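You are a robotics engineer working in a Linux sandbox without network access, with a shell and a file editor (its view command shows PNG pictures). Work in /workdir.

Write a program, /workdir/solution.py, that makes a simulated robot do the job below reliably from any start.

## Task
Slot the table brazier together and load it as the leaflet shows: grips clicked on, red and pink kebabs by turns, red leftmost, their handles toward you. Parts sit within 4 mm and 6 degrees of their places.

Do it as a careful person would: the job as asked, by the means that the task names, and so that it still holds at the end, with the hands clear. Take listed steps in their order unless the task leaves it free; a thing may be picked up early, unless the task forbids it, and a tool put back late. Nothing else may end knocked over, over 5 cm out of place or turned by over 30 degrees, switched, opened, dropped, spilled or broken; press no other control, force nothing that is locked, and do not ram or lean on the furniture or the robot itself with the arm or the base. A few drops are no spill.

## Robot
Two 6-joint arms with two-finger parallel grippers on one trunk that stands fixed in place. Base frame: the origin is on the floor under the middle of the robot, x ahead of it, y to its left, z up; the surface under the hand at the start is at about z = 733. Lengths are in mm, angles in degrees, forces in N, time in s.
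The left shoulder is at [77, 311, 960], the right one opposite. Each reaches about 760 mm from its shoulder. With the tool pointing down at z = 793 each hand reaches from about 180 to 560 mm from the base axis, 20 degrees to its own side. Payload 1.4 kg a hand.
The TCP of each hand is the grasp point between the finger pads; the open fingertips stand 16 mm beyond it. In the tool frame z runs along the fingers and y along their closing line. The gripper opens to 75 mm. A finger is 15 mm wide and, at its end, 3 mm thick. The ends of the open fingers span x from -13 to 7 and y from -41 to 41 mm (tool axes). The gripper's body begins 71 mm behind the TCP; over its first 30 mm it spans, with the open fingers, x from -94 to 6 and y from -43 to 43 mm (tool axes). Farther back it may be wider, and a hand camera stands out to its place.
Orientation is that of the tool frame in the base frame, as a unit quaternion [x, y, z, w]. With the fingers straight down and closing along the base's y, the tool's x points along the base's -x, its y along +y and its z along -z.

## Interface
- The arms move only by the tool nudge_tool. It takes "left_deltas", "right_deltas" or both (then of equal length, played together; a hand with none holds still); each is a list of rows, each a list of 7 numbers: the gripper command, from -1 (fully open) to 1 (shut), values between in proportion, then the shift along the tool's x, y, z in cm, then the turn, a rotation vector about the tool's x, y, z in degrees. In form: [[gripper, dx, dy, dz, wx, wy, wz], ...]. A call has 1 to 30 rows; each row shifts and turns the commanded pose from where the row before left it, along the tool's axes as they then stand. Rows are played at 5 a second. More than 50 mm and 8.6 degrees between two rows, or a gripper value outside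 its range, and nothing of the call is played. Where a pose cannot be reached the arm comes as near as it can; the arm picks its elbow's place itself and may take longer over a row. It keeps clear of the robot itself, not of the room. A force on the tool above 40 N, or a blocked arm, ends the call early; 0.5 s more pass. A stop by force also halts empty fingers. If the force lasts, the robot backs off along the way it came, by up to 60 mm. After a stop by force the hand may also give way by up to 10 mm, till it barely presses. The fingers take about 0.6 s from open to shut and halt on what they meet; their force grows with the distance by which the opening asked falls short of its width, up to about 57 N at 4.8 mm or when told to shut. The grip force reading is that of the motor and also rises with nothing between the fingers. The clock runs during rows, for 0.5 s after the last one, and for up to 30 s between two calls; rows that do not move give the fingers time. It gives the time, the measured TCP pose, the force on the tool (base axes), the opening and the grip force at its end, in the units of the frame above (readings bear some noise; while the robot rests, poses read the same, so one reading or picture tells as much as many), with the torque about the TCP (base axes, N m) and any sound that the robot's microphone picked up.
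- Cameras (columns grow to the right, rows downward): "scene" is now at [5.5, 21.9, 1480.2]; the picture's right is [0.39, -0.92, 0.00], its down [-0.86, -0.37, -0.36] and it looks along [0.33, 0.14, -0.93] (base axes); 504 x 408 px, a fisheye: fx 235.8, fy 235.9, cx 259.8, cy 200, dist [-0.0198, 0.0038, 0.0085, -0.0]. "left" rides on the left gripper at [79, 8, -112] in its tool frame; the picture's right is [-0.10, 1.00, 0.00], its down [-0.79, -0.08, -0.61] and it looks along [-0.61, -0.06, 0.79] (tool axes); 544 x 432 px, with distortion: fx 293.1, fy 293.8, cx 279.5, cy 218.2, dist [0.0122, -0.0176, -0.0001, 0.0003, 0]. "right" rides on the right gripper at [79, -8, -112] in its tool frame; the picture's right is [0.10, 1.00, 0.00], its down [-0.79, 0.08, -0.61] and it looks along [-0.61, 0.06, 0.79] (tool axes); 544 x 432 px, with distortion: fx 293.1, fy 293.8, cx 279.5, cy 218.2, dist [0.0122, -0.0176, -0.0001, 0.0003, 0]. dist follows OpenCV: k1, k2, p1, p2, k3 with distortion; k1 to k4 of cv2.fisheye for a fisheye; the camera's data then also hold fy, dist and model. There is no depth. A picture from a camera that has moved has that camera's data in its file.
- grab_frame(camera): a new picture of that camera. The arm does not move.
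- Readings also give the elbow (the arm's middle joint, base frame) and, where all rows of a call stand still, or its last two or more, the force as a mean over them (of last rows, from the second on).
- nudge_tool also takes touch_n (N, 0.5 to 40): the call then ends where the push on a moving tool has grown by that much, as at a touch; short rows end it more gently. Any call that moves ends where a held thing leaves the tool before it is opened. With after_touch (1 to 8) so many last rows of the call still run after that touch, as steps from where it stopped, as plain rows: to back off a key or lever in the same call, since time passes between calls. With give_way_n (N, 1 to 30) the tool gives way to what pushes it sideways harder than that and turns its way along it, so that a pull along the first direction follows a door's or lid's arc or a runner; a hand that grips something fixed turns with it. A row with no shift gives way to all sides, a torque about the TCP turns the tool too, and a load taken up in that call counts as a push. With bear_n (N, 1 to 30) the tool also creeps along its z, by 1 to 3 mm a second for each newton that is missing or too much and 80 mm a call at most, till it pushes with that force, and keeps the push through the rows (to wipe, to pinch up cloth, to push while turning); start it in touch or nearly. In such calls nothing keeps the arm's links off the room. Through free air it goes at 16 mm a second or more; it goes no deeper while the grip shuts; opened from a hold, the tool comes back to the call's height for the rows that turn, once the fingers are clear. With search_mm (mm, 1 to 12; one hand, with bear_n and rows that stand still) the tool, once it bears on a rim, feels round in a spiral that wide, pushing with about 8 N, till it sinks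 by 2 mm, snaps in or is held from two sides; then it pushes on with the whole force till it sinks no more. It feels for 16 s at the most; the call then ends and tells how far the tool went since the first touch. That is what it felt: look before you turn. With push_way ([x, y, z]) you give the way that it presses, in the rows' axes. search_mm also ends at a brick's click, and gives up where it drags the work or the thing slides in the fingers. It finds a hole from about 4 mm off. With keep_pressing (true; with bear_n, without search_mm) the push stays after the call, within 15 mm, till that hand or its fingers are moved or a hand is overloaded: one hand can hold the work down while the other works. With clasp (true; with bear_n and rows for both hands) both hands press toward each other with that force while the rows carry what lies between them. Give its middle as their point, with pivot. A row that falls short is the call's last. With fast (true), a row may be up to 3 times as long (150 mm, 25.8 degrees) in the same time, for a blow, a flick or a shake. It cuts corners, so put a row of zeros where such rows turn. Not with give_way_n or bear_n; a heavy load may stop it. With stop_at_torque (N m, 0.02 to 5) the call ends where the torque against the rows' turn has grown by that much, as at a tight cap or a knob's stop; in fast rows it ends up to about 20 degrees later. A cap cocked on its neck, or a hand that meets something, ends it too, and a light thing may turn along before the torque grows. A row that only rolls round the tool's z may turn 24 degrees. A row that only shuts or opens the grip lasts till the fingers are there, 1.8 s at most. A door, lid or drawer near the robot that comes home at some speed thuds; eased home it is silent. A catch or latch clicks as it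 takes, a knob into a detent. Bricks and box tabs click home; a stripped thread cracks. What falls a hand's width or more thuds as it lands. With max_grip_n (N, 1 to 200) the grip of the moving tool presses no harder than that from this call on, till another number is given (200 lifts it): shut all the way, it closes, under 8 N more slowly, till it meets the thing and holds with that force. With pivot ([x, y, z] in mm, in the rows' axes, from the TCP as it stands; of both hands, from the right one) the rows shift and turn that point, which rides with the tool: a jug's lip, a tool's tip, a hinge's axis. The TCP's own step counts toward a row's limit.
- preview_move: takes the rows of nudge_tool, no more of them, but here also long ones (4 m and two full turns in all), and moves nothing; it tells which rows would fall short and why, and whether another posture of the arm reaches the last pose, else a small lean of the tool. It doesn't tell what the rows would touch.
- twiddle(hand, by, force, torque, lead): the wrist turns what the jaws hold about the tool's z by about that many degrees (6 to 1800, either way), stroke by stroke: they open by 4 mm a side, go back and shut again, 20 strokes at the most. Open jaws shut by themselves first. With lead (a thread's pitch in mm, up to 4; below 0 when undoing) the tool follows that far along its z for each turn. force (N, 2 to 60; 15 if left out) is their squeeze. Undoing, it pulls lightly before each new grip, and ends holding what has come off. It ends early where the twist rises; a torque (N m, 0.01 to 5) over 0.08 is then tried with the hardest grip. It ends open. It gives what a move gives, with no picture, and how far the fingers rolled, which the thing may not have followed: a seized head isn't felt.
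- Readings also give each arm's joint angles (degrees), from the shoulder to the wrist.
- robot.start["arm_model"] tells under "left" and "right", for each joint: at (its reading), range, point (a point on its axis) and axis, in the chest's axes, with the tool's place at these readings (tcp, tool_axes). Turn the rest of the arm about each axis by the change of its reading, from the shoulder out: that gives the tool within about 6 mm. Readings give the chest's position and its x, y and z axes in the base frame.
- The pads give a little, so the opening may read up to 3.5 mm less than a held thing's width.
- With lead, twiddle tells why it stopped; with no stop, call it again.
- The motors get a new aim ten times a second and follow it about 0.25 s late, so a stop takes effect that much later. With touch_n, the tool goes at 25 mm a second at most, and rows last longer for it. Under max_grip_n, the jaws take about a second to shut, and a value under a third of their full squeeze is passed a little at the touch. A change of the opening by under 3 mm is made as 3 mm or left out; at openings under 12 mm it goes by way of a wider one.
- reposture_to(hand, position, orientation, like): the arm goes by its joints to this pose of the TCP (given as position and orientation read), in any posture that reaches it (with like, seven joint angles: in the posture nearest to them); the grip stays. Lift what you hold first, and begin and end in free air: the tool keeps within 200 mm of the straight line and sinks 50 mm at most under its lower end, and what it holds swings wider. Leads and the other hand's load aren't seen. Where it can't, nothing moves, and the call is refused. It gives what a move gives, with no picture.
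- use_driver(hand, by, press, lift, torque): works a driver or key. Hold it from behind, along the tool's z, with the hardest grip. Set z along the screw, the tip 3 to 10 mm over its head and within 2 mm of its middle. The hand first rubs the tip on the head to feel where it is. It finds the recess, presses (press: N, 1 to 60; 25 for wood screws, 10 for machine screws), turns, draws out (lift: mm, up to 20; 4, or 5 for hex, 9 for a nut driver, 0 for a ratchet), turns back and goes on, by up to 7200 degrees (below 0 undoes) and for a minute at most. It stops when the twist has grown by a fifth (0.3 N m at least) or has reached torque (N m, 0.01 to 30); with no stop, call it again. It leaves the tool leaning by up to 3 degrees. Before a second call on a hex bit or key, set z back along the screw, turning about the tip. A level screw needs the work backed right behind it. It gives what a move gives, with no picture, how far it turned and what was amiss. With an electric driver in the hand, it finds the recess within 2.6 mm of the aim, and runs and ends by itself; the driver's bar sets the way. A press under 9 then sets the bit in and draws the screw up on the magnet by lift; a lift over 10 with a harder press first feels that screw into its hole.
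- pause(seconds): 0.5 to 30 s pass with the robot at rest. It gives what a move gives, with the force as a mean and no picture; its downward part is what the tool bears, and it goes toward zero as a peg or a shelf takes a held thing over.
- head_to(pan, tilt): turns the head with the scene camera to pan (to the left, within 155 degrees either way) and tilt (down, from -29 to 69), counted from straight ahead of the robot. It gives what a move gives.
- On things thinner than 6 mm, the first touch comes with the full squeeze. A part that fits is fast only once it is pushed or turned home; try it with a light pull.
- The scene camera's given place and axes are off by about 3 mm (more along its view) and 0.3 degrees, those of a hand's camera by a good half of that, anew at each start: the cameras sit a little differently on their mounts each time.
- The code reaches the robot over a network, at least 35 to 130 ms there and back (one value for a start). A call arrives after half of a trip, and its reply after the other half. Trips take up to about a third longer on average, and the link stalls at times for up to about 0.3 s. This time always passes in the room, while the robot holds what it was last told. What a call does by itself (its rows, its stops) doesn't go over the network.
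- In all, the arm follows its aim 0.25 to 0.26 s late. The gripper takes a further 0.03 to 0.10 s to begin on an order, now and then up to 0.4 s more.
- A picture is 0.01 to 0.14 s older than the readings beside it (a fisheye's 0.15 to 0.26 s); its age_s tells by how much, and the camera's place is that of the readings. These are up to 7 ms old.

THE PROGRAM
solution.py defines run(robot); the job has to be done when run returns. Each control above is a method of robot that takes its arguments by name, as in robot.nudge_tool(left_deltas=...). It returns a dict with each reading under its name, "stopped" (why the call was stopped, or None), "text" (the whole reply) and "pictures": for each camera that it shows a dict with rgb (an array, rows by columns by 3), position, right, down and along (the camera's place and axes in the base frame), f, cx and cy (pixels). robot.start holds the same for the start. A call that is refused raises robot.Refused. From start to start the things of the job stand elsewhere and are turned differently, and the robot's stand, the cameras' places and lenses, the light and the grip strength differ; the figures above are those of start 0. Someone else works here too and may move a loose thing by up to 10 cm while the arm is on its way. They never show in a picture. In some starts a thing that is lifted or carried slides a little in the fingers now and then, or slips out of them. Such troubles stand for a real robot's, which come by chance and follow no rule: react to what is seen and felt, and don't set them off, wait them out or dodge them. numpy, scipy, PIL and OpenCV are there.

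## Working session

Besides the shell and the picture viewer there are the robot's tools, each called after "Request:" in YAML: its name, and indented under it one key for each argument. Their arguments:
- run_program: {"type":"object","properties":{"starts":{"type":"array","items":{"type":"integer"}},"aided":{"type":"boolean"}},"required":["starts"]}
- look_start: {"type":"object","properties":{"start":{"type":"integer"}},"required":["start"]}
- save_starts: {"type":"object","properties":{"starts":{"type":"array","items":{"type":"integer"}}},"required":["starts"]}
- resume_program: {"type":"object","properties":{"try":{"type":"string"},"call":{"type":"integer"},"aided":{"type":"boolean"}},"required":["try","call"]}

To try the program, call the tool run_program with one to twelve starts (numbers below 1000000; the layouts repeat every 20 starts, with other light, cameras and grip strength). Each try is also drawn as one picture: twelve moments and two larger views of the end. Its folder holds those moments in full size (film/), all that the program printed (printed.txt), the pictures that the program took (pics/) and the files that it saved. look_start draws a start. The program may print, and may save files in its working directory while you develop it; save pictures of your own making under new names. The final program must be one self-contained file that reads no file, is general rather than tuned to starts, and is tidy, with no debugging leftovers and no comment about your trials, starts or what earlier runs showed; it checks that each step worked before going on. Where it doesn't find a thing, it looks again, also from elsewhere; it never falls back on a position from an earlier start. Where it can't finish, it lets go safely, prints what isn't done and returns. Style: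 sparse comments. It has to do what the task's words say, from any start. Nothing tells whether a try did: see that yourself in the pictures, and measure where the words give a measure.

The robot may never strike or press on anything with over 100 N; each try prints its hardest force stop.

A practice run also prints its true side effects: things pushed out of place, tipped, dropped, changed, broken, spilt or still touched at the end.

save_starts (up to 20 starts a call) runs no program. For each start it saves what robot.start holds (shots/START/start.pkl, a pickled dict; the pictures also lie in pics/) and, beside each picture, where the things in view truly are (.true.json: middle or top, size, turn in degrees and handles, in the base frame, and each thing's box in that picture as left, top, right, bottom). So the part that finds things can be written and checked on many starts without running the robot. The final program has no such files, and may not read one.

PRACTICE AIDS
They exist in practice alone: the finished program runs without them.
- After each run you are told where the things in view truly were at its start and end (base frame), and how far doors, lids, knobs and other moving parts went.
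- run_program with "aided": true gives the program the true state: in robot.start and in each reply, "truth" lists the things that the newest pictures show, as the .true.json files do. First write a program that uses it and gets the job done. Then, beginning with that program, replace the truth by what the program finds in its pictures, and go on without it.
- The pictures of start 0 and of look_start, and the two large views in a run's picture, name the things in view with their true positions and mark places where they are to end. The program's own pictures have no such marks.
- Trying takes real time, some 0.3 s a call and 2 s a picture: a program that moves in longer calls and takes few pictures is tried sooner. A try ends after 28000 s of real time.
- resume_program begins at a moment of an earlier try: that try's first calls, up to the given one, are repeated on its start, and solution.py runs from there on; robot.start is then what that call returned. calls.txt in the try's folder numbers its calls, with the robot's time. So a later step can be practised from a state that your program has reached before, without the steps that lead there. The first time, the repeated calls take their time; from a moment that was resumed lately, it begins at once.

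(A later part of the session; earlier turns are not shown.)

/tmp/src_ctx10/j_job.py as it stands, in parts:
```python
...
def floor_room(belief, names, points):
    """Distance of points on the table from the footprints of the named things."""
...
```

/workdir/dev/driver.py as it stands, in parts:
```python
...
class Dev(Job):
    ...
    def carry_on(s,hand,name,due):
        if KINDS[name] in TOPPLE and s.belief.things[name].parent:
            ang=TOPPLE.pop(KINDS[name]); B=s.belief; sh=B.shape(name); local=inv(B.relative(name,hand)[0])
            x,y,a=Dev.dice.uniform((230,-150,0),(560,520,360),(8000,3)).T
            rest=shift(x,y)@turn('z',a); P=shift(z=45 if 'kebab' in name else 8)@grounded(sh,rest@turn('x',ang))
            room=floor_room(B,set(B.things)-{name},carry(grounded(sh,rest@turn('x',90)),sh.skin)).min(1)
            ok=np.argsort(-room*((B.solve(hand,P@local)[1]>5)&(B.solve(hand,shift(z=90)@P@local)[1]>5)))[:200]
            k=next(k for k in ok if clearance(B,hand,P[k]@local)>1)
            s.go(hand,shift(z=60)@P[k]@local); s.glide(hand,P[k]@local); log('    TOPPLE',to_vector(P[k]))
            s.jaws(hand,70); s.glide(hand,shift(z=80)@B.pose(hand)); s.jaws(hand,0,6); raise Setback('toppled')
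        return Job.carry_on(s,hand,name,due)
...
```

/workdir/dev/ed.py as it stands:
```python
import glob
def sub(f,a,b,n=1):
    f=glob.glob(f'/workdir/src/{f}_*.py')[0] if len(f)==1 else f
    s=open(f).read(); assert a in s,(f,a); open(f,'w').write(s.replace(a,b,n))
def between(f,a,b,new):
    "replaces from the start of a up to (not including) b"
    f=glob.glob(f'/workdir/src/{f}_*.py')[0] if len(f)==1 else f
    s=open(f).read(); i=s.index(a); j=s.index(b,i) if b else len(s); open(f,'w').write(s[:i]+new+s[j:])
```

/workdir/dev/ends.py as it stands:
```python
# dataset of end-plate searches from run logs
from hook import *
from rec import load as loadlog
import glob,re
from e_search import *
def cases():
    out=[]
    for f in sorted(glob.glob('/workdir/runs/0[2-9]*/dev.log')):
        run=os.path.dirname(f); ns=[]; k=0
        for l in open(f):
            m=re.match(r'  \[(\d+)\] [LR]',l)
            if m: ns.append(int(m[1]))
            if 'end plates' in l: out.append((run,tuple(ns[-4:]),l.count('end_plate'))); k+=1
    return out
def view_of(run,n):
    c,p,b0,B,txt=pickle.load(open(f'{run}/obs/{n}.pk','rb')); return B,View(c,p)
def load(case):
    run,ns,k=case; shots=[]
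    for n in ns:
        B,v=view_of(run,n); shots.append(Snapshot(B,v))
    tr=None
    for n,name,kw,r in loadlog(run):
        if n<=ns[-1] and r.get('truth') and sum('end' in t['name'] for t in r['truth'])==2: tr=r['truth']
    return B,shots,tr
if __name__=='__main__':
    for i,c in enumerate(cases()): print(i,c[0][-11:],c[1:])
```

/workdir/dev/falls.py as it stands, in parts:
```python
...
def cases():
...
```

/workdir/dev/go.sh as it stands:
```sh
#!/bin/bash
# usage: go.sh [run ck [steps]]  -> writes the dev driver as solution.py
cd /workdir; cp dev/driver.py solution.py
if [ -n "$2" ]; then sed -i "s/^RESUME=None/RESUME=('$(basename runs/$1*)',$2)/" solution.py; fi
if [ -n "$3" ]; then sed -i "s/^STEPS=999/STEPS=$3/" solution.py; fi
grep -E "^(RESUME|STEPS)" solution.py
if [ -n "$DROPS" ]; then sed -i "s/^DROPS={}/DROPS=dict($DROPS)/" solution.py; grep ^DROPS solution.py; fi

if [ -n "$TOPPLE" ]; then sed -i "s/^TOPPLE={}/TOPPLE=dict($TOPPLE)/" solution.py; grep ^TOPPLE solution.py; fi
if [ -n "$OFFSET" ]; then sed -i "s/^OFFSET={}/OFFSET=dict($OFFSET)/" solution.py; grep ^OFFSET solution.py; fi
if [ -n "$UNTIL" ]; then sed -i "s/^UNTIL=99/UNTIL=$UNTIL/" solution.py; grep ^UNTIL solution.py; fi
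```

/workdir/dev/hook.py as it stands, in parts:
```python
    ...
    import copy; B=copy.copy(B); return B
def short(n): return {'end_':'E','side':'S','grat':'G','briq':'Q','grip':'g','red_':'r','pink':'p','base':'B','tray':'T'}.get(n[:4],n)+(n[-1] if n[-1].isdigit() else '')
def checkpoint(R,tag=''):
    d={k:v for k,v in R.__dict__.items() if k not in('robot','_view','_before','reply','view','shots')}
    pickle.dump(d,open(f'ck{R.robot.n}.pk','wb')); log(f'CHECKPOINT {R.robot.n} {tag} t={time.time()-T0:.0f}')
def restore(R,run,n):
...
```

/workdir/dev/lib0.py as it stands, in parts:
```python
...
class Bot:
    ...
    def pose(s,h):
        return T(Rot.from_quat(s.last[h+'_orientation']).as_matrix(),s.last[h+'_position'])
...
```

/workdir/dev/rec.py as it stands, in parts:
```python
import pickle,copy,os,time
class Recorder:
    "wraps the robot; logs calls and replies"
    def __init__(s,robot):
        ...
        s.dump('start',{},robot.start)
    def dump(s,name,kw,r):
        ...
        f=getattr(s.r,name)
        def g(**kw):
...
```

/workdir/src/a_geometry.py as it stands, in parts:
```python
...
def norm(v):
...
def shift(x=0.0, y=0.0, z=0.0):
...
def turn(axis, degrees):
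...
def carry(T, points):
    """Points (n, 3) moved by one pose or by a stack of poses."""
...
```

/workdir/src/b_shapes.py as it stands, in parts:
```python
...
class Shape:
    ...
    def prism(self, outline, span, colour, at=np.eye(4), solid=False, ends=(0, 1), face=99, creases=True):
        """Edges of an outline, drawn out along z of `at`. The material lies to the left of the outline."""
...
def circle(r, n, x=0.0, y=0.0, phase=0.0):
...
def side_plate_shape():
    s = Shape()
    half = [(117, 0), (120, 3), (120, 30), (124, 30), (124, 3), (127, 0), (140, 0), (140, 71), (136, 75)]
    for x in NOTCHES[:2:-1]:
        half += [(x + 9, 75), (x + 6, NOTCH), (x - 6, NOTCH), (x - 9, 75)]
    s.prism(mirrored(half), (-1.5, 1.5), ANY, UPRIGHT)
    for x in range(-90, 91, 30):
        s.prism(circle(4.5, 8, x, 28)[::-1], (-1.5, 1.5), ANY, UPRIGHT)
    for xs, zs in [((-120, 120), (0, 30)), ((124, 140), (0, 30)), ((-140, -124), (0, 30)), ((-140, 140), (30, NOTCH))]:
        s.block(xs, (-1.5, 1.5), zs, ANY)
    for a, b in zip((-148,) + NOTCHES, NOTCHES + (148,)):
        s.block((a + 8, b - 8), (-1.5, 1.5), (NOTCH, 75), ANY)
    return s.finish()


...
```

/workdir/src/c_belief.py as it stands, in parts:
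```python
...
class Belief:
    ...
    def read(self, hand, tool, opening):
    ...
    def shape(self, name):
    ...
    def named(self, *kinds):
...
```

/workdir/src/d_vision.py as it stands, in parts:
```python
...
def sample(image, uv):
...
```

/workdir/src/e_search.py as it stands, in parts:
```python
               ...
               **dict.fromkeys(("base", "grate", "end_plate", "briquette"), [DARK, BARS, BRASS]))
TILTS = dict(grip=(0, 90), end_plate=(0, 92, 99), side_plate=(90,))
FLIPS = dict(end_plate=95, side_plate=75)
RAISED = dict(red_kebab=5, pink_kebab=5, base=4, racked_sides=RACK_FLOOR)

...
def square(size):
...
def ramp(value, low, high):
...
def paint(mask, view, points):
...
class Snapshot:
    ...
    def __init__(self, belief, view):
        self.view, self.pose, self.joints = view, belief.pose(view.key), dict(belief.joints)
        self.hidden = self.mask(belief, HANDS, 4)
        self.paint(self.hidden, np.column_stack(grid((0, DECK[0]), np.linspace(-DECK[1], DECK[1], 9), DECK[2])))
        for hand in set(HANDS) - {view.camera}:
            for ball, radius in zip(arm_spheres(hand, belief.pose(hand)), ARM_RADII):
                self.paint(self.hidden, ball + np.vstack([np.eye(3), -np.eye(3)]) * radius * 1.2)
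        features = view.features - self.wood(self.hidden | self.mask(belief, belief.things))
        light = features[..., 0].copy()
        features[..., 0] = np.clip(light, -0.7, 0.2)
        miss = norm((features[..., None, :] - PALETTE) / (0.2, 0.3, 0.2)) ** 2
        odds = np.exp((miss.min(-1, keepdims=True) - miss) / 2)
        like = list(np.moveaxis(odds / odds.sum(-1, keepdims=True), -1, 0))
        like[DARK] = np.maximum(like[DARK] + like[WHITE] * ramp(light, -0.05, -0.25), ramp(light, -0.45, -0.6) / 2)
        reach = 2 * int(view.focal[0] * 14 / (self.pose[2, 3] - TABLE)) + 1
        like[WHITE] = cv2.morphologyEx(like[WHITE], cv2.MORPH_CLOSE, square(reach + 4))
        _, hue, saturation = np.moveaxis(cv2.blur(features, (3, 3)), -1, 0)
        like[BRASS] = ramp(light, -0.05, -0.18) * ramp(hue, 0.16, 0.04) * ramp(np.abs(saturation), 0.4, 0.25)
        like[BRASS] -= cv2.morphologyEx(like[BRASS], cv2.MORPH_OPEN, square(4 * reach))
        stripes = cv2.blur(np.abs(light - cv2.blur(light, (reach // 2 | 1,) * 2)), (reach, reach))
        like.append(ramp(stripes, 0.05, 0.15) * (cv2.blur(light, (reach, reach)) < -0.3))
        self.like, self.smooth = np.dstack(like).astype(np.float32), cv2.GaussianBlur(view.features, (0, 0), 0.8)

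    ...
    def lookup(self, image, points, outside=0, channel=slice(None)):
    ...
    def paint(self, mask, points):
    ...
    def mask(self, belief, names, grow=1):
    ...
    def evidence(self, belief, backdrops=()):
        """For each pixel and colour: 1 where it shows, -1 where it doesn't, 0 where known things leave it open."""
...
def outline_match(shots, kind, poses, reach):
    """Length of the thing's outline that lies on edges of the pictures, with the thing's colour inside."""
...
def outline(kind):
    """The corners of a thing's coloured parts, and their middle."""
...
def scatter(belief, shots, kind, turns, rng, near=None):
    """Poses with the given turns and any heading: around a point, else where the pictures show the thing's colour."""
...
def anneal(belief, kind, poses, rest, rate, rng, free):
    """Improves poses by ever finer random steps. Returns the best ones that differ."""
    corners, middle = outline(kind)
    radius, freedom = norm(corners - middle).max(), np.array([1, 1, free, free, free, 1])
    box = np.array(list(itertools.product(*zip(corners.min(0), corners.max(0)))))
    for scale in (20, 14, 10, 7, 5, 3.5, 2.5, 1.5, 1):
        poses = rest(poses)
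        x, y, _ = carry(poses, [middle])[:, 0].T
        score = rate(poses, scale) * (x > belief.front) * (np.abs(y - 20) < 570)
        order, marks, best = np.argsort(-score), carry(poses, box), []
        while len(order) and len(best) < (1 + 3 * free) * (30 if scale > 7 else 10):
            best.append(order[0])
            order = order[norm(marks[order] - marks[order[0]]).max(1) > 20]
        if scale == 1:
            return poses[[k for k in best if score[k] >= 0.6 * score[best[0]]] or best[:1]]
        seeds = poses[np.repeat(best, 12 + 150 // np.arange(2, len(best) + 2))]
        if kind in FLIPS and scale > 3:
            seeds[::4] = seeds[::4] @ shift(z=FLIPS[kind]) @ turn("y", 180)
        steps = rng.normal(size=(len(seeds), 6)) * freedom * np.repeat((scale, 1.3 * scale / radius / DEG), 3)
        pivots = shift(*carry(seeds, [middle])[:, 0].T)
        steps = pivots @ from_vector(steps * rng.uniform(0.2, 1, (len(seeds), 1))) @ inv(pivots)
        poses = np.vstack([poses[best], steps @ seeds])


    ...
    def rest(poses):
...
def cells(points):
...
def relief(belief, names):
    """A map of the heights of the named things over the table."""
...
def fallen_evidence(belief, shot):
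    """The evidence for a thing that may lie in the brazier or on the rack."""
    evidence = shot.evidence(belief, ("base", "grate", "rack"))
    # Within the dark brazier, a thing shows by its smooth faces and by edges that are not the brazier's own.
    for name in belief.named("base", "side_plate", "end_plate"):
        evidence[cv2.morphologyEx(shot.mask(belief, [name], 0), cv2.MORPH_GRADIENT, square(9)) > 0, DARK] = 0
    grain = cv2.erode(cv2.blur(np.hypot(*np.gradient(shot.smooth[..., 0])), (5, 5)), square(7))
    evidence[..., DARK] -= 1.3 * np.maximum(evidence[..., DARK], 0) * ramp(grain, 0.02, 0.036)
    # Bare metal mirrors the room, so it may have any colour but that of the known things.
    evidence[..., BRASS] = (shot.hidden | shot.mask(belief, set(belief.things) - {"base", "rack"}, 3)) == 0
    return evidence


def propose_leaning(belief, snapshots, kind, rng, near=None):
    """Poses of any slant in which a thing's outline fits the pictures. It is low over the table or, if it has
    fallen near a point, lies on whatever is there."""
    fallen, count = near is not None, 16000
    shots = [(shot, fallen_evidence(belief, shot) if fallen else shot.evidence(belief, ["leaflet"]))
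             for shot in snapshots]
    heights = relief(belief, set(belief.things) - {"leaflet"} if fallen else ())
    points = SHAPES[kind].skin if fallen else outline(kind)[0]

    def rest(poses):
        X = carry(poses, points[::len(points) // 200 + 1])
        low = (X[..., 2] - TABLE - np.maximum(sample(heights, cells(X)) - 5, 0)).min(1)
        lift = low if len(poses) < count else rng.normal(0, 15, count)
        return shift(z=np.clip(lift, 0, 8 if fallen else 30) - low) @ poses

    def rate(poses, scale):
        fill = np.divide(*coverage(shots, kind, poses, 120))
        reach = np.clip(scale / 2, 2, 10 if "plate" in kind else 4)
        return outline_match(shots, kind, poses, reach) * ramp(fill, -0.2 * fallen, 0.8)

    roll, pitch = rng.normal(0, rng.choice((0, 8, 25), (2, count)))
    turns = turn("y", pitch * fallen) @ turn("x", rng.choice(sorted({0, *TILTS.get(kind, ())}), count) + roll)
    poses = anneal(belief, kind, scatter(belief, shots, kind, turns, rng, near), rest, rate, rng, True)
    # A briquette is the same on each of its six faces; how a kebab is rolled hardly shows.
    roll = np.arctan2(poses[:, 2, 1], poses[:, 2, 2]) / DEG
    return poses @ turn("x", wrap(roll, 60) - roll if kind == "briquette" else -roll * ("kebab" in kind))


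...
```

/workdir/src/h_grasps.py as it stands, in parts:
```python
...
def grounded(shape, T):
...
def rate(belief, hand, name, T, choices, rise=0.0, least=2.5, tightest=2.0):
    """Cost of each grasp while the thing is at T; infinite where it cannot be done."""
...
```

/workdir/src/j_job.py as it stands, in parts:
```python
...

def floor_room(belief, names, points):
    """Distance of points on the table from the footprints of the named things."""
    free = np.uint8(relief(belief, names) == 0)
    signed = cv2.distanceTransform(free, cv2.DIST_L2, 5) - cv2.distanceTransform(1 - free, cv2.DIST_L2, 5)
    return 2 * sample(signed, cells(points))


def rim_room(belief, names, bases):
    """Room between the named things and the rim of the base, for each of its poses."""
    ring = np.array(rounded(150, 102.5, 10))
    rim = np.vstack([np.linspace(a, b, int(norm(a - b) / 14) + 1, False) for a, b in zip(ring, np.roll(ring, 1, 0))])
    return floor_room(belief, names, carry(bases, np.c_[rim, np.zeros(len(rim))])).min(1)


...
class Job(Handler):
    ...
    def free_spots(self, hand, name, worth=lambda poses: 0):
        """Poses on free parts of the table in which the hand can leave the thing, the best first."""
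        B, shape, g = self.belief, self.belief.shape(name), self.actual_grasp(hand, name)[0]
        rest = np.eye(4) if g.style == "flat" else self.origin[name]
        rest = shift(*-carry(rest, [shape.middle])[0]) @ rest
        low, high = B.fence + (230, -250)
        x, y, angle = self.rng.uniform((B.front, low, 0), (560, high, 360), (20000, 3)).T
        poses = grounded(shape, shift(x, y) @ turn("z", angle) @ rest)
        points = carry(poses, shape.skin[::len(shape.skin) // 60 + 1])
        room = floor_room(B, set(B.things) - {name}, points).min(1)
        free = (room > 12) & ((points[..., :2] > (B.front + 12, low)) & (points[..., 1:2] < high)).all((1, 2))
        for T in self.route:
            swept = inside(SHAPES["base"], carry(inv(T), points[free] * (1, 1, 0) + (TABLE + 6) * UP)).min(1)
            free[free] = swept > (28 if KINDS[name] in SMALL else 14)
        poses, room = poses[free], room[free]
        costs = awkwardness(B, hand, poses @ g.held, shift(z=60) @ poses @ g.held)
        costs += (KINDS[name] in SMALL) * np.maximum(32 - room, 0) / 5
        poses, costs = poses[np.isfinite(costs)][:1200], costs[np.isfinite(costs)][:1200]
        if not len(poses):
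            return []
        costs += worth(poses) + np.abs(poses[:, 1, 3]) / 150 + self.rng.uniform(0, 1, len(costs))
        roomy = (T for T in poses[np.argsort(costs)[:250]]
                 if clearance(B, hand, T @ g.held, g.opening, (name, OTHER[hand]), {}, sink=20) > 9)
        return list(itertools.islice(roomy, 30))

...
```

```bash
cd /workdir/dev; cat falls.py; python3 - <<'EOF'
from falls import *
C=cases()
for i,c in enumerate(C):
    ok=os.path.exists(f'/workdir/runs/{c[0]}/obs/{c[1][0]}.pk') or os.path.exists(f'{c[0]}/obs/{c[1][0]}.pk')
    if 'side' in c[2] and ok: print(i,c[0],c[1],c[2],c[3])
print(len(C))
EOF
```

```text
# dataset of searches for fallen things
from hook import *
from rec import load as loadlog
from ends import view_of
import glob,re
from e_search import *
def cases():
    out=[]
    for f in sorted(glob.glob('/workdir/runs/04[6-9]*/dev.log')+glob.glob('/workdir/runs/0[5-9]*/dev.log')):
        run=os.path.dirname(f); ns=[]
        for l in open(f):
            m=re.match(r'  \[(\d+)\] [LR]',l)
            if m: ns.append(int(m[1]))
            m=re.match(r'\s+fallen (\w+) \[(.*?)\] (\d)(.*)',l)
            if m: out.append((run,tuple(ns[-int(m[3]):]),m[1],np.array(m[2].split(),float),m[4]))
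    return out
_L={}
def truth(case,B):
    run,ns,name=case[:3]
    if run not in _L: _L.clear(); _L[run]=[(n,r['truth']) for n,_,_,r in loadlog(run) if r.get('truth')]
    kind=name.rstrip('123'); best=None
    for n,tr in _L[run]:
        if ns[0]<=n<=ns[-1]+8:
            for t in tr:
                if KIND.get(t['name'])==kind:
                    d=min([norm(carry(B.pose(m),[B.shape(m).middle])[0]-t['centre']) for m in B.named(kind) if m!=name]+[999])
                    if d>14 and (best is None or d>best[0]): best=d,t
if __name__=='__main__':
    for i,c in enumerate(cases()):
        if len(sys.argv)>1 and i<int(sys.argv[1]): continue
        B,_=view_of(c[0],c[1][-1]); t=truth(c,B); k=c[2].rstrip('123')
        tr=[(from_vector(np.array(a.split(),float)),float(b)) for a,b in re.findall(r'\[(.*?)\] ([\d.]+)',c[4])]
        T,a=max(tr,key=lambda x:x[1]); m=carry(T,[SHAPES[k].middle])[0]
        print(i,c[0][-11:].replace('_start','/'),c[1][0],len(c[1]),short(c[2]),c[3].round(),'->',m.round(),round(heading(T)),f'z{T[2,2]:.1f} {a}','| true',t and (np.round(t['centre']),t['yaw'],t['tilt'],'BAD' if norm(m-t['centre'])>13 else ''))
34 /workdir/runs/050_start82 (198, 200, 202) side_plate1 [222.8 561.3 797.2]
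35 /workdir/runs/050_start82 (237, 239, 241) side_plate1 [214.8 572.  762.5]
41 /workdir/runs/054_start61 (258, 261, 264) side_plate1 [450.2  39.6 947.2]
42 /workdir/runs/054_start61 (342, 344, 346) side_plate2 [514.2 251.9 866.8]
43 /workdir/runs/054_start63 (146, 148, 150) side_plate1 [457.2 281.3 931.9]
44 /workdir/runs/054_start63 (199, 201, 203) side_plate1 [425.5 277.  786.5]
45 /workdir/runs/054_start64 (167, 169, 171) side_plate1 [413.8  83.6 809.4]
46 /workdir/runs/054_start64 (167, 169, 171, 173, 176) side_plate1 [413.8  83.6 809.4]
47 /workdir/runs/054_start64 (199, 201, 203) side_plate1 [447.4 455.5 734.5]
48 /workdir/runs/054_start64 (199, 201, 203, 205, 207) side_plate1 [413.8  83.6 809.4]
49 /workdir/runs/054_start64 (212, 214, 217) side_plate2 [447.8 429.  808.6]
50 /workdir/runs/054_start69 (221, 223, 225) side_plate1 [452.2 359.6 892.7]
51 /workdir/runs/054_start71 (167, 169, 171) side_plate1 [448.5 439.2 868.4]
52 /workdir/runs/054_start71 (298, 300, 302) side_plate1 [429.3  87.7 807.8]
53 /workdir/runs/054_start71 (298, 300, 302, 304, 306) side_plate1 [429.3  87.7 807.8]
54 /workdir/runs/054_start71 (327, 329, 331) side_plate1 [429.3  87.7 807.8]
55 /workdir/runs/054_start71 (336, 338, 340) side_plate2 [504.6 441.5 770.5]
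56 /workdir/runs/054_start72 (141, 143, 145) side_plate1 [390.2 300.1 896.5]
57 /workdir/runs/054_start72 (175, 177, 179) side_plate2 [356.6 268.1 945.7]
58 /workdir/runs/054_start72 (175, 177, 179, 181, 183) side_plate2 [356.6 268.1 945.7]
59 /workdir/runs/054_start72 (197, 199, 201) side_plate2 [356.6 268.1 945.7]
60 /workdir/runs/054_start72 (197, 199, 201, 203, 205) side_plate2 [356.6 268.1 945.7]
61 /workdir/runs/054_start72 (214, 216, 218) side_plate1 [389.2 329.6 758.2]
62 /workdir/runs/054_start72 (214, 216, 218, 220, 222) side_plate1 [389.2 329.6 758.2]
63 /workdir/runs/054_start72 (251, 253, 255) side_plate1 [389.2 329.6 758.2]
64 /workdir/runs/054_start72 (251, 253, 255, 257, 259) side_plate1 [389.2 329.6 758.2]
65 /workdir/runs/054_start72 (264, 266, 268) side_plate2 [356.6 268.1 945.7]
66 /workdir/runs/054_start72 (264, 266, 268, 270, 272) side_plate2 [356.6 268.1 945.7]
67 /workdir/runs/054_start74 (125, 127, 129) side_plate1 [446.3 433.5 807.8]
68 /workdir/runs/054_start88 (149, 151, 153) side_plate1 [438.5 217.  928.9]
69 /workdir/runs/054_start88 (185, 187, 189) side_plate2 [516.  341.8 734.5]
70 /workdir/runs/054_start88 (185, 187, 189, 191, 193) side_plate2 [422.4  16.6 882. ]
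71 /workdir/runs/054_start88 (212, 214, 216) side_plate2 [522.7 346.3 734.5]
72 /workdir/runs/054_start88 (212, 214, 216, 219, 223) side_plate2 [422.4  16.6 882. ]
73 /workdir/runs/055_start211 (192, 194, 196) side_plate2 [514.8 418.9 734.5]
82 /workdir/runs/059_start221 (266, 268, 270) side_plate1 [443.4 274.2 822.3]
119 /workdir/runs/064_start233 (170, 172, 174) side_plate2 [462.7 442.5 734.5]
122 /workdir/runs/064_start240 (145, 147, 149) side_plate1 [450.2 398.6 898.1]
123 /workdir/runs/064_start240 (145, 147, 149, 151, 153) side_plate1 [450.2 398.6 898.1]
124 /workdir/runs/064_start240 (170, 172, 174) side_plate1 [450.2 398.6 898.1]
125 /workdir/runs/064_start240 (170, 172, 174, 176, 178) side_plate1 [450.2 398.6 898.1]
126 /workdir/runs/064_start240 (194, 196, 198) side_plate1 [450.2 398.6 898.1]
127 /workdir/runs/064_start240 (194, 196, 198, 200, 202) side_plate1 [450.2 398.6 898.1]
128 /workdir/runs/064_start240 (217, 219, 222) side_plate1 [450.2 398.6 898.1]
129 /workdir/runs/064_start240 (217, 219, 222, 224, 226) side_plate1 [450.2 398.6 898.1]
130 /workdir/runs/064_start240 (242, 244, 246) side_plate1 [450.2 398.6 898.1]
131 /workdir/runs/064_start240 (242, 244, 246, 248, 250) side_plate1 [450.2 398.6 898.1]
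132 /workdir/runs/064_start240 (266, 268, 270) side_plate1 [450.2 398.6 898.1]
133 /workdir/runs/064_start240 (266, 268, 270, 273, 275) side_plate1 [450.2 398.6 898.1]
134 /workdir/runs/064_start240 (292, 294, 296) side_plate1 [450.2 398.6 898.1]
135 /workdir/runs/064_start240 (292, 294, 296, 298, 300) side_plate1 [450.2 398.6 898.1]
137
```

```bash
cd /workdir/dev; rm -f /tmp/fall*.pk; sed -i 's/vs=\[view_of(run,n) for n in ns\]/vs=[view_of(run,n) for n in ns]; [up(b) for b,_ in vs]/' t81.py; OMP_NUM_THREADS=1 FULL=1 python3 t81.py 2>&1 | tail -30
```

```text
41 ([365.0, -33.0, 758.0], -67.0, 85) 4 0.84 19
42 ([493.0, 258.0, 758.0], -96.0, 90) 2 0.83 14
43 ([419.0, 277.0, 785.0], -165.0, 90) 7 0.78 14
45 ([390.0, 429.0, 776.0], -90.0, 0) 336 0.48 18
47 ([390.0, 429.0, 776.0], -90.0, 0) 70 0.38 21
49 ([390.0, 429.0, 776.0], -90.0, 0) 75 0.49 16
50 ([406.0, 365.0, 755.0], -109.0, 98) 7 0.81 14
51 ([438.0, 451.0, 828.0], -91.0, 10) 45 0.66 18
52 ([433.0, 35.0, 817.0], 100.0, 17) 73 0.47 19
55 ([495.0, 430.0, 776.0], -90.0, 0) 8 0.73 19
56 ([394.0, 326.0, 758.0], -87.0, 90) 6 0.79 14
57 ([290.0, 260.0, 754.0], -96.0, 90) 115 0.38 18
61 ([347.0, 327.0, 749.0], -90.0, 74) 162 0.33 20
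67 ([440.0, 431.0, 776.0], -90.0, 0) 8 0.77 15
68 ([342.0, 245.0, 765.0], -151.0, 89) 129 0.28 20
69 ([498.0, 332.0, 776.0], -90.0, 5) 62 0.17 23
73 ([495.0, 428.0, 776.0], -90.0, 0) 22 0.39 23
82 ([438.0, 281.0, 821.0], -90.0, 0) 59 0.65 17
119 ([445.0, 430.0, 776.0], -90.0, 0) 4 0.7 18
122 ([467.0, 414.0, 776.0], -90.0, 52) 37 0.47 17
123 ([467.0, 414.0, 776.0], -90.0, 52) 48 0.43 30
124 ([467.0, 414.0, 776.0], -90.0, 52) 32 0.35 17
126 ([467.0, 414.0, 776.0], -90.0, 52) 222 0.45 18
128 ([467.0, 414.0, 776.0], -90.0, 52) 28 0.5 17
130 ([467.0, 414.0, 776.0], -90.0, 52) 60 0.54 19
132 ([467.0, 414.0, 776.0], -90.0, 52) 255 0.46 18
41:0.84 42:0.83 43:0.78 45:0.48! 47:0.38! 49:0.49! 50:0.81 51:0.66! 52:0.47! 55:0.73 56:0.79 57:0.38! 61:0.33! 67:0.77 68:0.28! 69:0.17! 73:0.39! 82:0.65! 119:0.7 122:0.47! 123:0.43! 124:0.35! 126:0.45! 128:0.5! 130:0.54! 132:0.46! | found 8 wrong 2 t 18.307692307692307
```

```bash
cd /workdir/dev; cat > t82.py <<'EOF'
from t81 import *
rows=[]
for i in (52,57,61,68,122,124,126):
    B,shots,tr=prep(i); row=[]
    for s in shots[:3]:
        ev=fallen_evidence(B,s)[...,BRASS]; im=s.view.rgb.astype('u1')
        nw=1-s.like[...,WOOD]
        e=np.dstack([nw*255*(0.4+0.6*ev),nw*255*ev,nw*255*ev]).astype('u1')
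        row+=[im,e]
    rows.append(cv2.resize(np.hstack(row),None,fx=.42,fy=.42,interpolation=cv2.INTER_AREA))
cv2.imwrite('/workdir/v/o.png',np.vstack(rows)[...,::-1])
EOF
python3 t82.py
```

```text
(no output)
```

View /workdir/v/o.png

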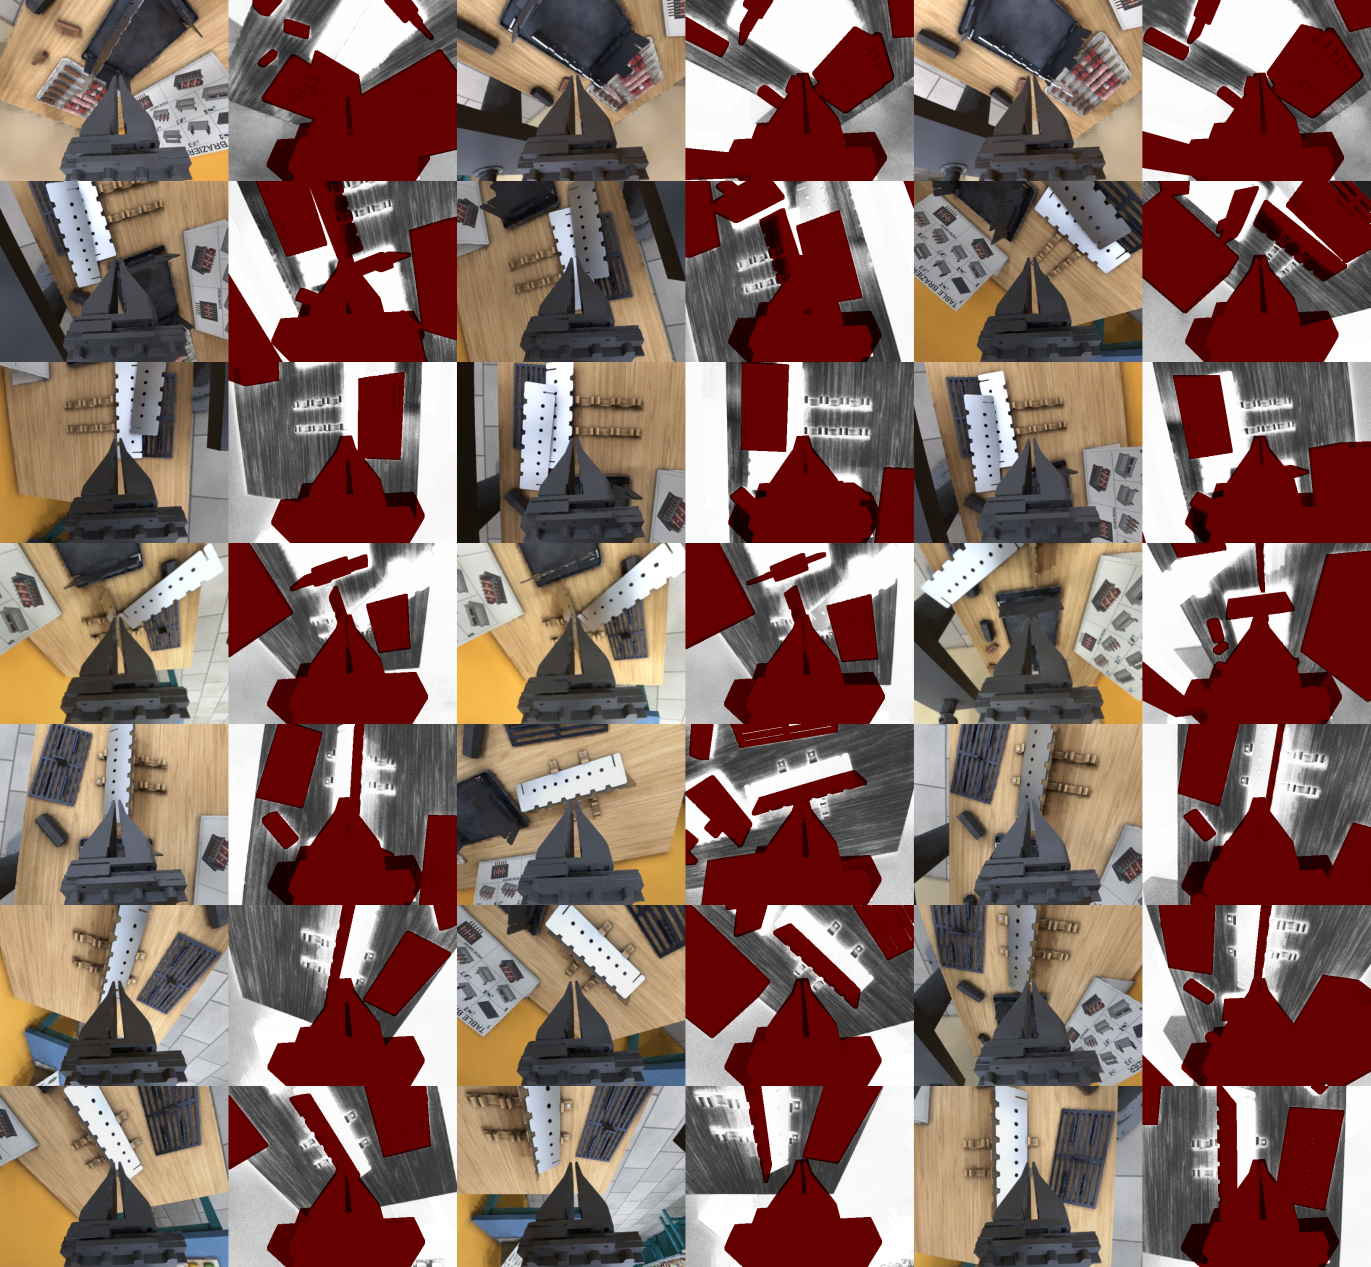

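```bash
cd /workdir/dev; python3 - <<'EOF'
from ed import *
sub('b','''    for x in range(-90, 91, 30):
        s.prism(circle(4.5, 8, x, 28)[::-1], (-1.5, 1.5), ANY, UPRIGHT)
''','''    for x, _, z in HOLES:
        s.prism(circle(4.5, 8, x, z)[::-1], (-1.5, 1.5), ANY, UPRIGHT)
''')
sub('e','''    # Bare metal mirrors the room, so it may have any colour but that of the known things.
    evidence[..., BRASS] = (shot.hidden | shot.mask(belief, set(belief.things) - {"base", "rack"}, 3)) == 0
    return evidence
''','''    # Bare metal mirrors the room, so it may have any colour but that of the known things; it may also cover some.
    covered = shot.mask(belief, set(belief.things) - {"base", "rack"}, 3)
    beneath = cv2.erode(shot.mask(belief, belief.named("grate", "side_plate"), 0), square(5)) * (grain < 0.03)
    evidence[..., BRASS] = np.maximum(1.0 - covered, 0.5 * beneath) * (1 - shot.hidden)
    return evidence


def hole_distances(belief, shot):
    """Distance of each pixel from the nearest small round spot that is not a hole of a known side plate, in mm."""
    light, pixel = shot.smooth[..., 0], (shot.pose[2, 3] - TABLE) / shot.view.focal[0]
    ring = [np.roll(light, step, (0, 1)) for step in np.round(circle(9 / pixel, 8)).astype(int)]
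    low, high, known = np.min(ring, 0), np.max(ring, 0), shot.hidden.copy()
    for name, hole in itertools.product(belief.named("side_plate"), HOLES):
        shot.paint(known, carry(belief.pose(name), hole + np.vstack([np.eye(3), -np.eye(3)]) * 7))
    plain = np.maximum(low - light, light - high) < high - low + 0.12
    return pixel * cv2.distanceTransform(plain | known, cv2.DIST_L2, 3)[..., None]
''')
sub('e','''    points = SHAPES[kind].skin if fallen else outline(kind)[0]

''','''    points = SHAPES[kind].skin if fallen else outline(kind)[0]
    holes = [(shot, hole_distances(belief, shot)) for shot in snapshots if kind == "side_plate"]

''')
sub('e','''        return outline_match(shots, kind, poses, reach) * ramp(fill, -0.2 * fallen, 0.8)
''','''        score = outline_match(shots, kind, poses, reach) * ramp(fill, -0.2 * fallen, 0.8)
        for shot, distances in holes:
            score += HW * np.exp(-(shot.lookup(distances, carry(poses, HOLES), 99, 0) / (scale + 2)) ** 2).sum(1)
        return score
''')
sub('e','''TILTS = dict(grip=(0, 90), end_plate=(0, 92, 99), side_plate=(90,))
''','''TILTS = dict(grip=(0, 90), end_plate=(0, 92, 99), side_plate=(90,))
HW=float(__import__('os').environ.get('HW',25))  # DEV
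''')
EOF
grep -n "^NOTCH\|NOTCH =\|NOTCHES =" ../src/*.py; grep -n "TILTS" ../src/*.py
```

```text
../src/b_shapes.py:99:FLOOR, END_X, SIDE_Y, LEDGE, TAB_TOP, SIDE_RISE, NOTCH = 9.0, 122.0, 65.0, 35.0, 125.0, 30.0, 67.0
../src/b_shapes.py:100:NOTCHES = (-95, -57, -19, 19, 57, 95)
../src/e_search.py:12:TILTS = dict(grip=(0, 90), end_plate=(0, 92, 99), side_plate=(90,))
../src/e_search.py:216:    poses = scatter(belief, shots, kind, turn("x", rng.choice(TILTS.get(kind, [0]), 3000)), rng)
../src/e_search.py:286:    turns = turn("y", pitch * fallen) @ turn("x", rng.choice(sorted({0, *TILTS.get(kind, ())}), count) + roll)
```

```bash
cd /workdir/dev; python3 - <<'EOF'
from ed import *
sub('b','''NOTCHES = (-95, -57, -19, 19, 57, 95)
''','''NOTCHES, HOLES = (-95, -57, -19, 19, 57, 95), np.array([(x, 0, 28) for x in range(-90, 91, 30)])
''')
sub('e','''    turns = turn("y", pitch * fallen) @ turn("x", rng.choice(sorted({0, *TILTS.get(kind, ())}), count) + roll)
''','''    tilts = (0, 45, 90, 135) if kind == "side_plate" else sorted({0, *TILTS.get(kind, ())})
    turns = turn("y", pitch * fallen) @ turn("x", rng.choice(tilts, count) + roll)
''')
EOF
sed -i 's/^IDS=.*/IDS=[41,42,43,50,52,55,56,57,61,67,68,119,122,123,124,126,128,130,132,134]/' t81.py;  OMP_NUM_THREADS=1 python3 t81.py 2>&1 | tail -30
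```

```text
41:0.84 42:0.81 43:0.76 50:0.81 52:0.47! 55:0.74 56:0.8 57:0.77 61:0.68 67:0.77 68:0.77 119:0.7 122:0.78 123:0.78 124:0.76 126:0.8 128:0.79 130:0.84 132:0.79 134:0.83 | found 19 wrong 0 t 13.6
```

```bash
cd /workdir/dev; grep -n "^def " ../src/a_geometry.py; sed -n '/^def grid/,/^def /p' ../src/a_geometry.py; sed -n 60,70p ../src/b_shapes.py; sed -n 226,232p ../src/b_shapes.py; sed -n '/^class Recorder/,$p' rec.py | head -40
```

```text
25:def norm(v):
29:def unit(v):
34:def shift(x=0.0, y=0.0, z=0.0):
41:def turn(axis, degrees):
51:def frame(x, y, z, origin=(0, 0, 0)):
57:def inv(T):
64:def carry(T, points):
69:def from_vector(v):
77:def to_vector(T):
81:def gap(A, B):
87:def adjoint(T):
93:def heading(T):
97:def wrap(degrees, period=360):
101:def grid(*values):
115:def shoulder(hand):
119:def chain(hand, joints):
128:def forward(hand, joints):
132:def backward(hand, T):
154:def arm_spheres(hand, tools):
def grid(*values):
    return [g.ravel() for g in np.meshgrid(*values, indexing="ij")]


# ---------------------------------------------------------------- arm

LIMITS = np.array([[-148, -88, -80, -88, -88, -118], [148, 118, 85, 88, 88, 118]], float)
UPPER_ARM, FOREARM, WRIST, HAND = 264.0, (245.0, 60.0), 74.0, (44.0, 166.3)
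LINKS = [("z", None), ("y", shift(20)), ("y", shift(z=UPPER_ARM)), ("y", shift(FOREARM[0], 0, FOREARM[1])),
         ("z", shift(WRIST)), ("x", shift())]
FLANGE = turn("y", 90) @ shift(HAND[0], 0, HAND[1])
DOWN = turn("y", 180)


def shoulder(hand):
            n = int(np.clip(length / 3, 1, 6 + length / 10))
            rows += [np.r_[a + (b - a) * (i + 0.75) / (n + 0.5), (b - a) / length, normals.ravel(), widths,
                           length / n, colour, k + slack / 10] for i in range(n)]
        self.samples = np.array(rows).reshape(-1, 17)
        return self


@functools.lru_cache(maxsize=4000)
def hull(raw, spacing):
    """Face planes of a convex solid, and points spread over its edges and faces."""
    points = np.frombuffer(raw).reshape(-1, 3)
FINGER_BACK = np.array([[-5.2, 0, 15.8], [-17.6, 0, 1.6], [-33.4, 1.2, -14.5]])


@functools.lru_cache(maxsize=200)
def hand_shape(hand, opening):
    s = Shape()
    for a in (1, -1):
class Recorder:
    "wraps the robot; logs calls and replies"
    def __init__(s,robot):
        s.r=robot; s.start=robot.start; s.Refused=robot.Refused; s.n=0; s.npic=0; s.f=open('log.pkl','ab'); s.truth=robot.start.get('truth')
        s.dump('start',{},robot.start)
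    def dump(s,name,kw,r):
        r=dict(r); r['pictures']={c:{k:v for k,v in p.items() if k!='rgb'} for c,p in (r.get('pictures') or {}).items()}
        pickle.dump((s.n,name,kw,r),s.f); s.f.flush()
    def __getattr__(s,name):
        f=getattr(s.r,name)
        def g(**kw):
            s.n+=1; r=f(**kw); s.dump(name,kw,r)
            if r.get('truth') is not None: s.truth=r['truth']
            return r
        return g
def load(run):
    out=[]
    with open(run+'/log.pkl','rb') as f:
        while True:
            try: out.append(pickle.load(f))
            except EOFError: return out
```

```bash
cd /workdir/dev; python3 - <<'EOF'
from ed import *
sub('a','''    return [g.ravel() for g in np.meshgrid(*values, indexing="ij")]
''','''    return [g.ravel() for g in np.meshgrid(*values, indexing="ij")]


def in_parts(function, items, size=1000):
    """The function's results for many items, worked out part by part to save memory."""
    return np.concatenate([function(items[k:k + size]) for k in range(0, len(items), size)])
''')
sub('e','''        poses = rest(poses)
        x, y, _ = carry(poses, [middle])[:, 0].T
        score = rate(poses, scale) * (x > belief.front) * (np.abs(y - 20) < 570)
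''','''        poses = in_parts(rest, poses)
        x, y, _ = carry(poses, [middle])[:, 0].T
        score = in_parts(lambda part: rate(part, scale), poses) * (x > belief.front) * (np.abs(y - 20) < 570)
''')
sub('e','''        lift = low if len(poses) < count else rng.normal(0, 15, count)
        return shift(z=np.clip(lift, 0, 8 if fallen else 30) - low) @ poses
''','''        return shift(z=np.clip(low, 0, 8 if fallen else 30) - low) @ poses
''')
sub('e','''    poses = anneal(belief, kind, scatter(belief, shots, kind, turns, rng, near), rest, rate, rng, True)
''','''    poses = in_parts(rest, shift(z=-200) @ scatter(belief, shots, kind, turns, rng, near))
    poses = anneal(belief, kind, shift(z=rng.normal(0, 15, count)) @ poses, rest, rate, rng, True)
''')
sub('e','''        miss = norm((features[..., None, :] - PALETTE) / (0.2, 0.3, 0.2)) ** 2
''','''        miss = np.dstack([np.float32(norm((features - colour) / (0.2, 0.3, 0.2))) for colour in PALETTE]) ** 2
''')
sub('j','''    """Distance of points on the table from the footprints of the named things."""
    free = np.uint8(relief(belief, names) == 0)
    signed = cv2.distanceTransform(free, cv2.DIST_L2, 5) - cv2.distanceTransform(1 - free, cv2.DIST_L2, 5)
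    return 2 * sample(signed, cells(points))
''','''    """For each pose, the least distance of its points from the footprints of the named things."""
    free = np.uint8(relief(belief, names) == 0)
    signed = cv2.distanceTransform(free, cv2.DIST_L2, 5) - cv2.distanceTransform(1 - free, cv2.DIST_L2, 5)
    return 2 * in_parts(lambda part: sample(signed, cells(carry(part, points))).min(1), poses)
''')
sub('j','def floor_room(belief, names, points):','def floor_room(belief, names, poses, points):')
sub('j','return floor_room(belief, names, carry(bases, np.c_[rim, np.zeros(len(rim))])).min(1)','return floor_room(belief, names, bases, np.c_[rim, np.zeros(len(rim))])')
sub('j','''        points = carry(poses, shape.skin[::len(shape.skin) // 60 + 1])
        room = floor_room(B, set(B.things) - {name}, points).min(1)
        free = (room > 12) & ((points[..., :2] > (B.front + 12, low)) & (points[..., 1:2] < high)).all((1, 2))
''','''        skin = shape.skin[::len(shape.skin) // 60 + 1]
        room = floor_room(B, set(B.things) - {name}, poses, skin)
        poses, room = poses[room > 12], room[room > 12]
        points = carry(poses, skin)
        free = ((points[..., :2] > (B.front + 12, low)) & (points[..., 1:2] < high)).all((1, 2))
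''')
import re
s=open('driver.py').read()
s=s.replace("floor_room(B,set(B.things)-{name},carry(grounded(sh,rest@turn('x',90)),sh.skin)).min(1)","floor_room(B,set(B.things)-{name},grounded(sh,rest@turn('x',90)),sh.skin)")
open('driver.py','w').write(s)
s=open('hook.py').read()
s=s.replace("t={time.time()-T0:.0f}')","t={time.time()-T0:.0f} M{__import__(\"resource\").getrusage(0).ru_maxrss//1000}')")
s=s.replace("pickle.dump(d,open(f'ck{R.robot.n}.pk','wb'));","d['lens']={k:slim_view(v) for k,v in d['lens'].items()}; pickle.dump(d,open(f'ck{R.robot.n}.pk','wb'));")
s=s.replace("def short(n):","def slim_view(v):\n    import copy; v=copy.copy(v); v.rgb=v.log=v.features=None; return v\ndef short(n):")
open('hook.py','w').write(s)
EOF
grep -n "floor_room" ../src/*.py; grep -n "lens" ../src/[d-j]*.py | cut -c1-150;  sed -n '/^def grounded/,/^def /p' ../src/h_grasps.py; OMP_NUM_THREADS=1 python3 t83.py | tail -12
```

```text
../src/j_job.py:66:def floor_room(belief, names, poses, points):
../src/j_job.py:77:    return floor_room(belief, names, bases, np.c_[rim, np.zeros(len(rim))])
../src/j_job.py:256:        room = floor_room(B, set(B.things) - {name}, poses, skin)
../src/d_vision.py:21:    """One picture with its lens."""
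../src/d_vision.py:137:            lens = np.stack([view.project(X + 0.1 * e) - uv[mine] for e in np.eye(3)], -1) * 10
../src/d_vision.py:138:            D[mine] = lens @ (twist[:3] + DEG * np.cross(twist[3:].T, X[:, None]).transpose(0, 2, 1))
../src/f_motion.py:141:        self.tool, self.lens, self.aim, self.command, self.drag, self.trim, self.asked = ({} for _ in range(7))
../src/f_motion.py:166:        self.belief.mounts[camera], self.lens[camera] = C, View(camera, picture)
../src/g_looking.py:104:            costs.append(doubt_after(B, self.lens[hand], names, H, root) + 0.25 * effort(hand, here, candidate))
../src/g_looking.py:172:            lens, joints = self.lens[hand], viewpoints(B, hand, target, distances, self.rng, 800)[:200]
../src/g_looking.py:176:                uv = lens.project(carry(inv(cameras), points))
../src/g_looking.py:177:                shown = (lens.inside(uv, 15) > sample(silhouette(B, lens, B.pose(lens.key), [hand], 8), uv)).mean(1)
def grounded(shape, T):
    return shift(z=TABLE - carry(T, shape.corners)[..., 2].min(-1)) @ T


def settled(shape, T):
snapshot 46 kept 11
leaning 51 kept 0
fallen 56 kept 0
propose 50 kept 0
fit 10 kept 0
slide 61 kept 1
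viewp 30 kept 0
rate end_plate 5 kept 0
rate side_plate 10 kept 0
rate grate 2 kept 0
rate grip 0 kept 0
227.893248 222.38
```

```bash
cd /workdir/dev; OMP_NUM_THREADS=1 SEED=1 python3 t81.py 2>&1 | tail -3; cd ..; bash dev/go.sh 064_start240 134 7
```

```text
41:0.84 42:0.83 43:0.77 50:0.8 52:0.5! 55:0.74 56:0.8 57:0.76 61:0.81! 67:0.77 68:0.78 119:0.73 122:0.78 123:0.79 124:0.76 126:0.8 128:0.8 130:0.83 132:0.79 134:0.83 | found 18 wrong 1 t 11.95
RESUME=('064_start240',134)
STEPS=7
```

Request:
resume_program:
  try: "064_start240"
  call: 134
  aided: true

```text
start 240: the program ran to its end; ended at 513 s after 90 calls; force stops 0; side effects: none; picture: runs/065_start240/film.png
truly, at the start (base frame, mm): brazier base middle [517.0, 102.0, 747.0], turned -98.0 degrees; brazier end plate middle [729.0, 313.0, 762.0], turned 85.0 degrees; notched side plate middle [440.0, 430.0, 776.0], turned -90.0 degrees; brazier end plate middle [605.0, 430.0, 801.0], turned -90.0 degrees; notched side plate middle [495.0, 430.0, 776.0], turned -90.0 degrees; coal grate middle [313.0, 433.0, 749.0], turned 81.0 degrees; charcoal briquette middle [309.0, 244.0, 749.0], turned 134.0 degrees; charcoal briquette middle [319.0, -65.0, 749.0], turned 107.0 degrees; lamb cube kebab middle [556.0, -162.0, 751.0], turned -100.0 degrees; minced kebab middle [539.0, -255.0, 751.0], turned -100.0 degrees; lamb cube kebab middle [547.0, -208.0, 751.0], turned -100.0 degrees; minced kebab middle [513.0, -393.0, 751.0], turned -100.0 degrees; lamb cube kebab middle [522.0, -347.0, 751.0], turned -100.0 degrees; minced kebab middle [530.0, -301.0, 751.0], turned -100.0 degrees; wooden carrying grip middle [314.0, -158.0, 739.0], turned 44.0 degrees; wooden carrying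 grip middle [310.0, -246.0, 739.0], turned 115.0 degrees
truly, at the end (base frame, mm): brazier base middle [489.0, 81.0, 747.0], turned -88.0 degrees; brazier end plate middle [494.0, -41.0, 804.0], turned 2.0 degrees; notched side plate middle [425.0, 410.0, 757.0], turned -78.0 degrees; brazier end plate middle [484.0, 203.0, 804.0], turned -178.0 degrees; notched side plate middle [424.0, 78.0, 808.0], turned 92.0 degrees; coal grate middle [313.0, 433.0, 749.0], turned 81.0 degrees; charcoal briquette middle [309.0, 244.0, 749.0], turned 134.0 degrees; charcoal briquette middle [319.0, -65.0, 749.0], turned 107.0 degrees; lamb cube kebab middle [556.0, -162.0, 751.0], turned -100.0 degrees; minced kebab middle [539.0, -255.0, 751.0], turned -100.0 degrees; lamb cube kebab middle [547.0, -208.0, 751.0], turned -100.0 degrees; minced kebab middle [513.0, -393.0, 751.0], turned -100.0 degrees; lamb cube kebab middle [522.0, -347.0, 751.0], turned -100.0 degrees; minced kebab middle [530.0, -301.0, 751.0], turned -100.0 degrees; wooden carrying grip middle [314.0, -158.0, 739.0], turned 44.0 degrees; wooden carrying grip middle [310.0, -246.0, 739.0], turned 115.0 degrees
setback: side_plate1 has slipped out of the fingers
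setback: no way to take a side_plate to its place
setback: no way to take a side_plate to its place
setback: no way to take a side_plate to its place
setback: no way to take a side_plate to its place
```

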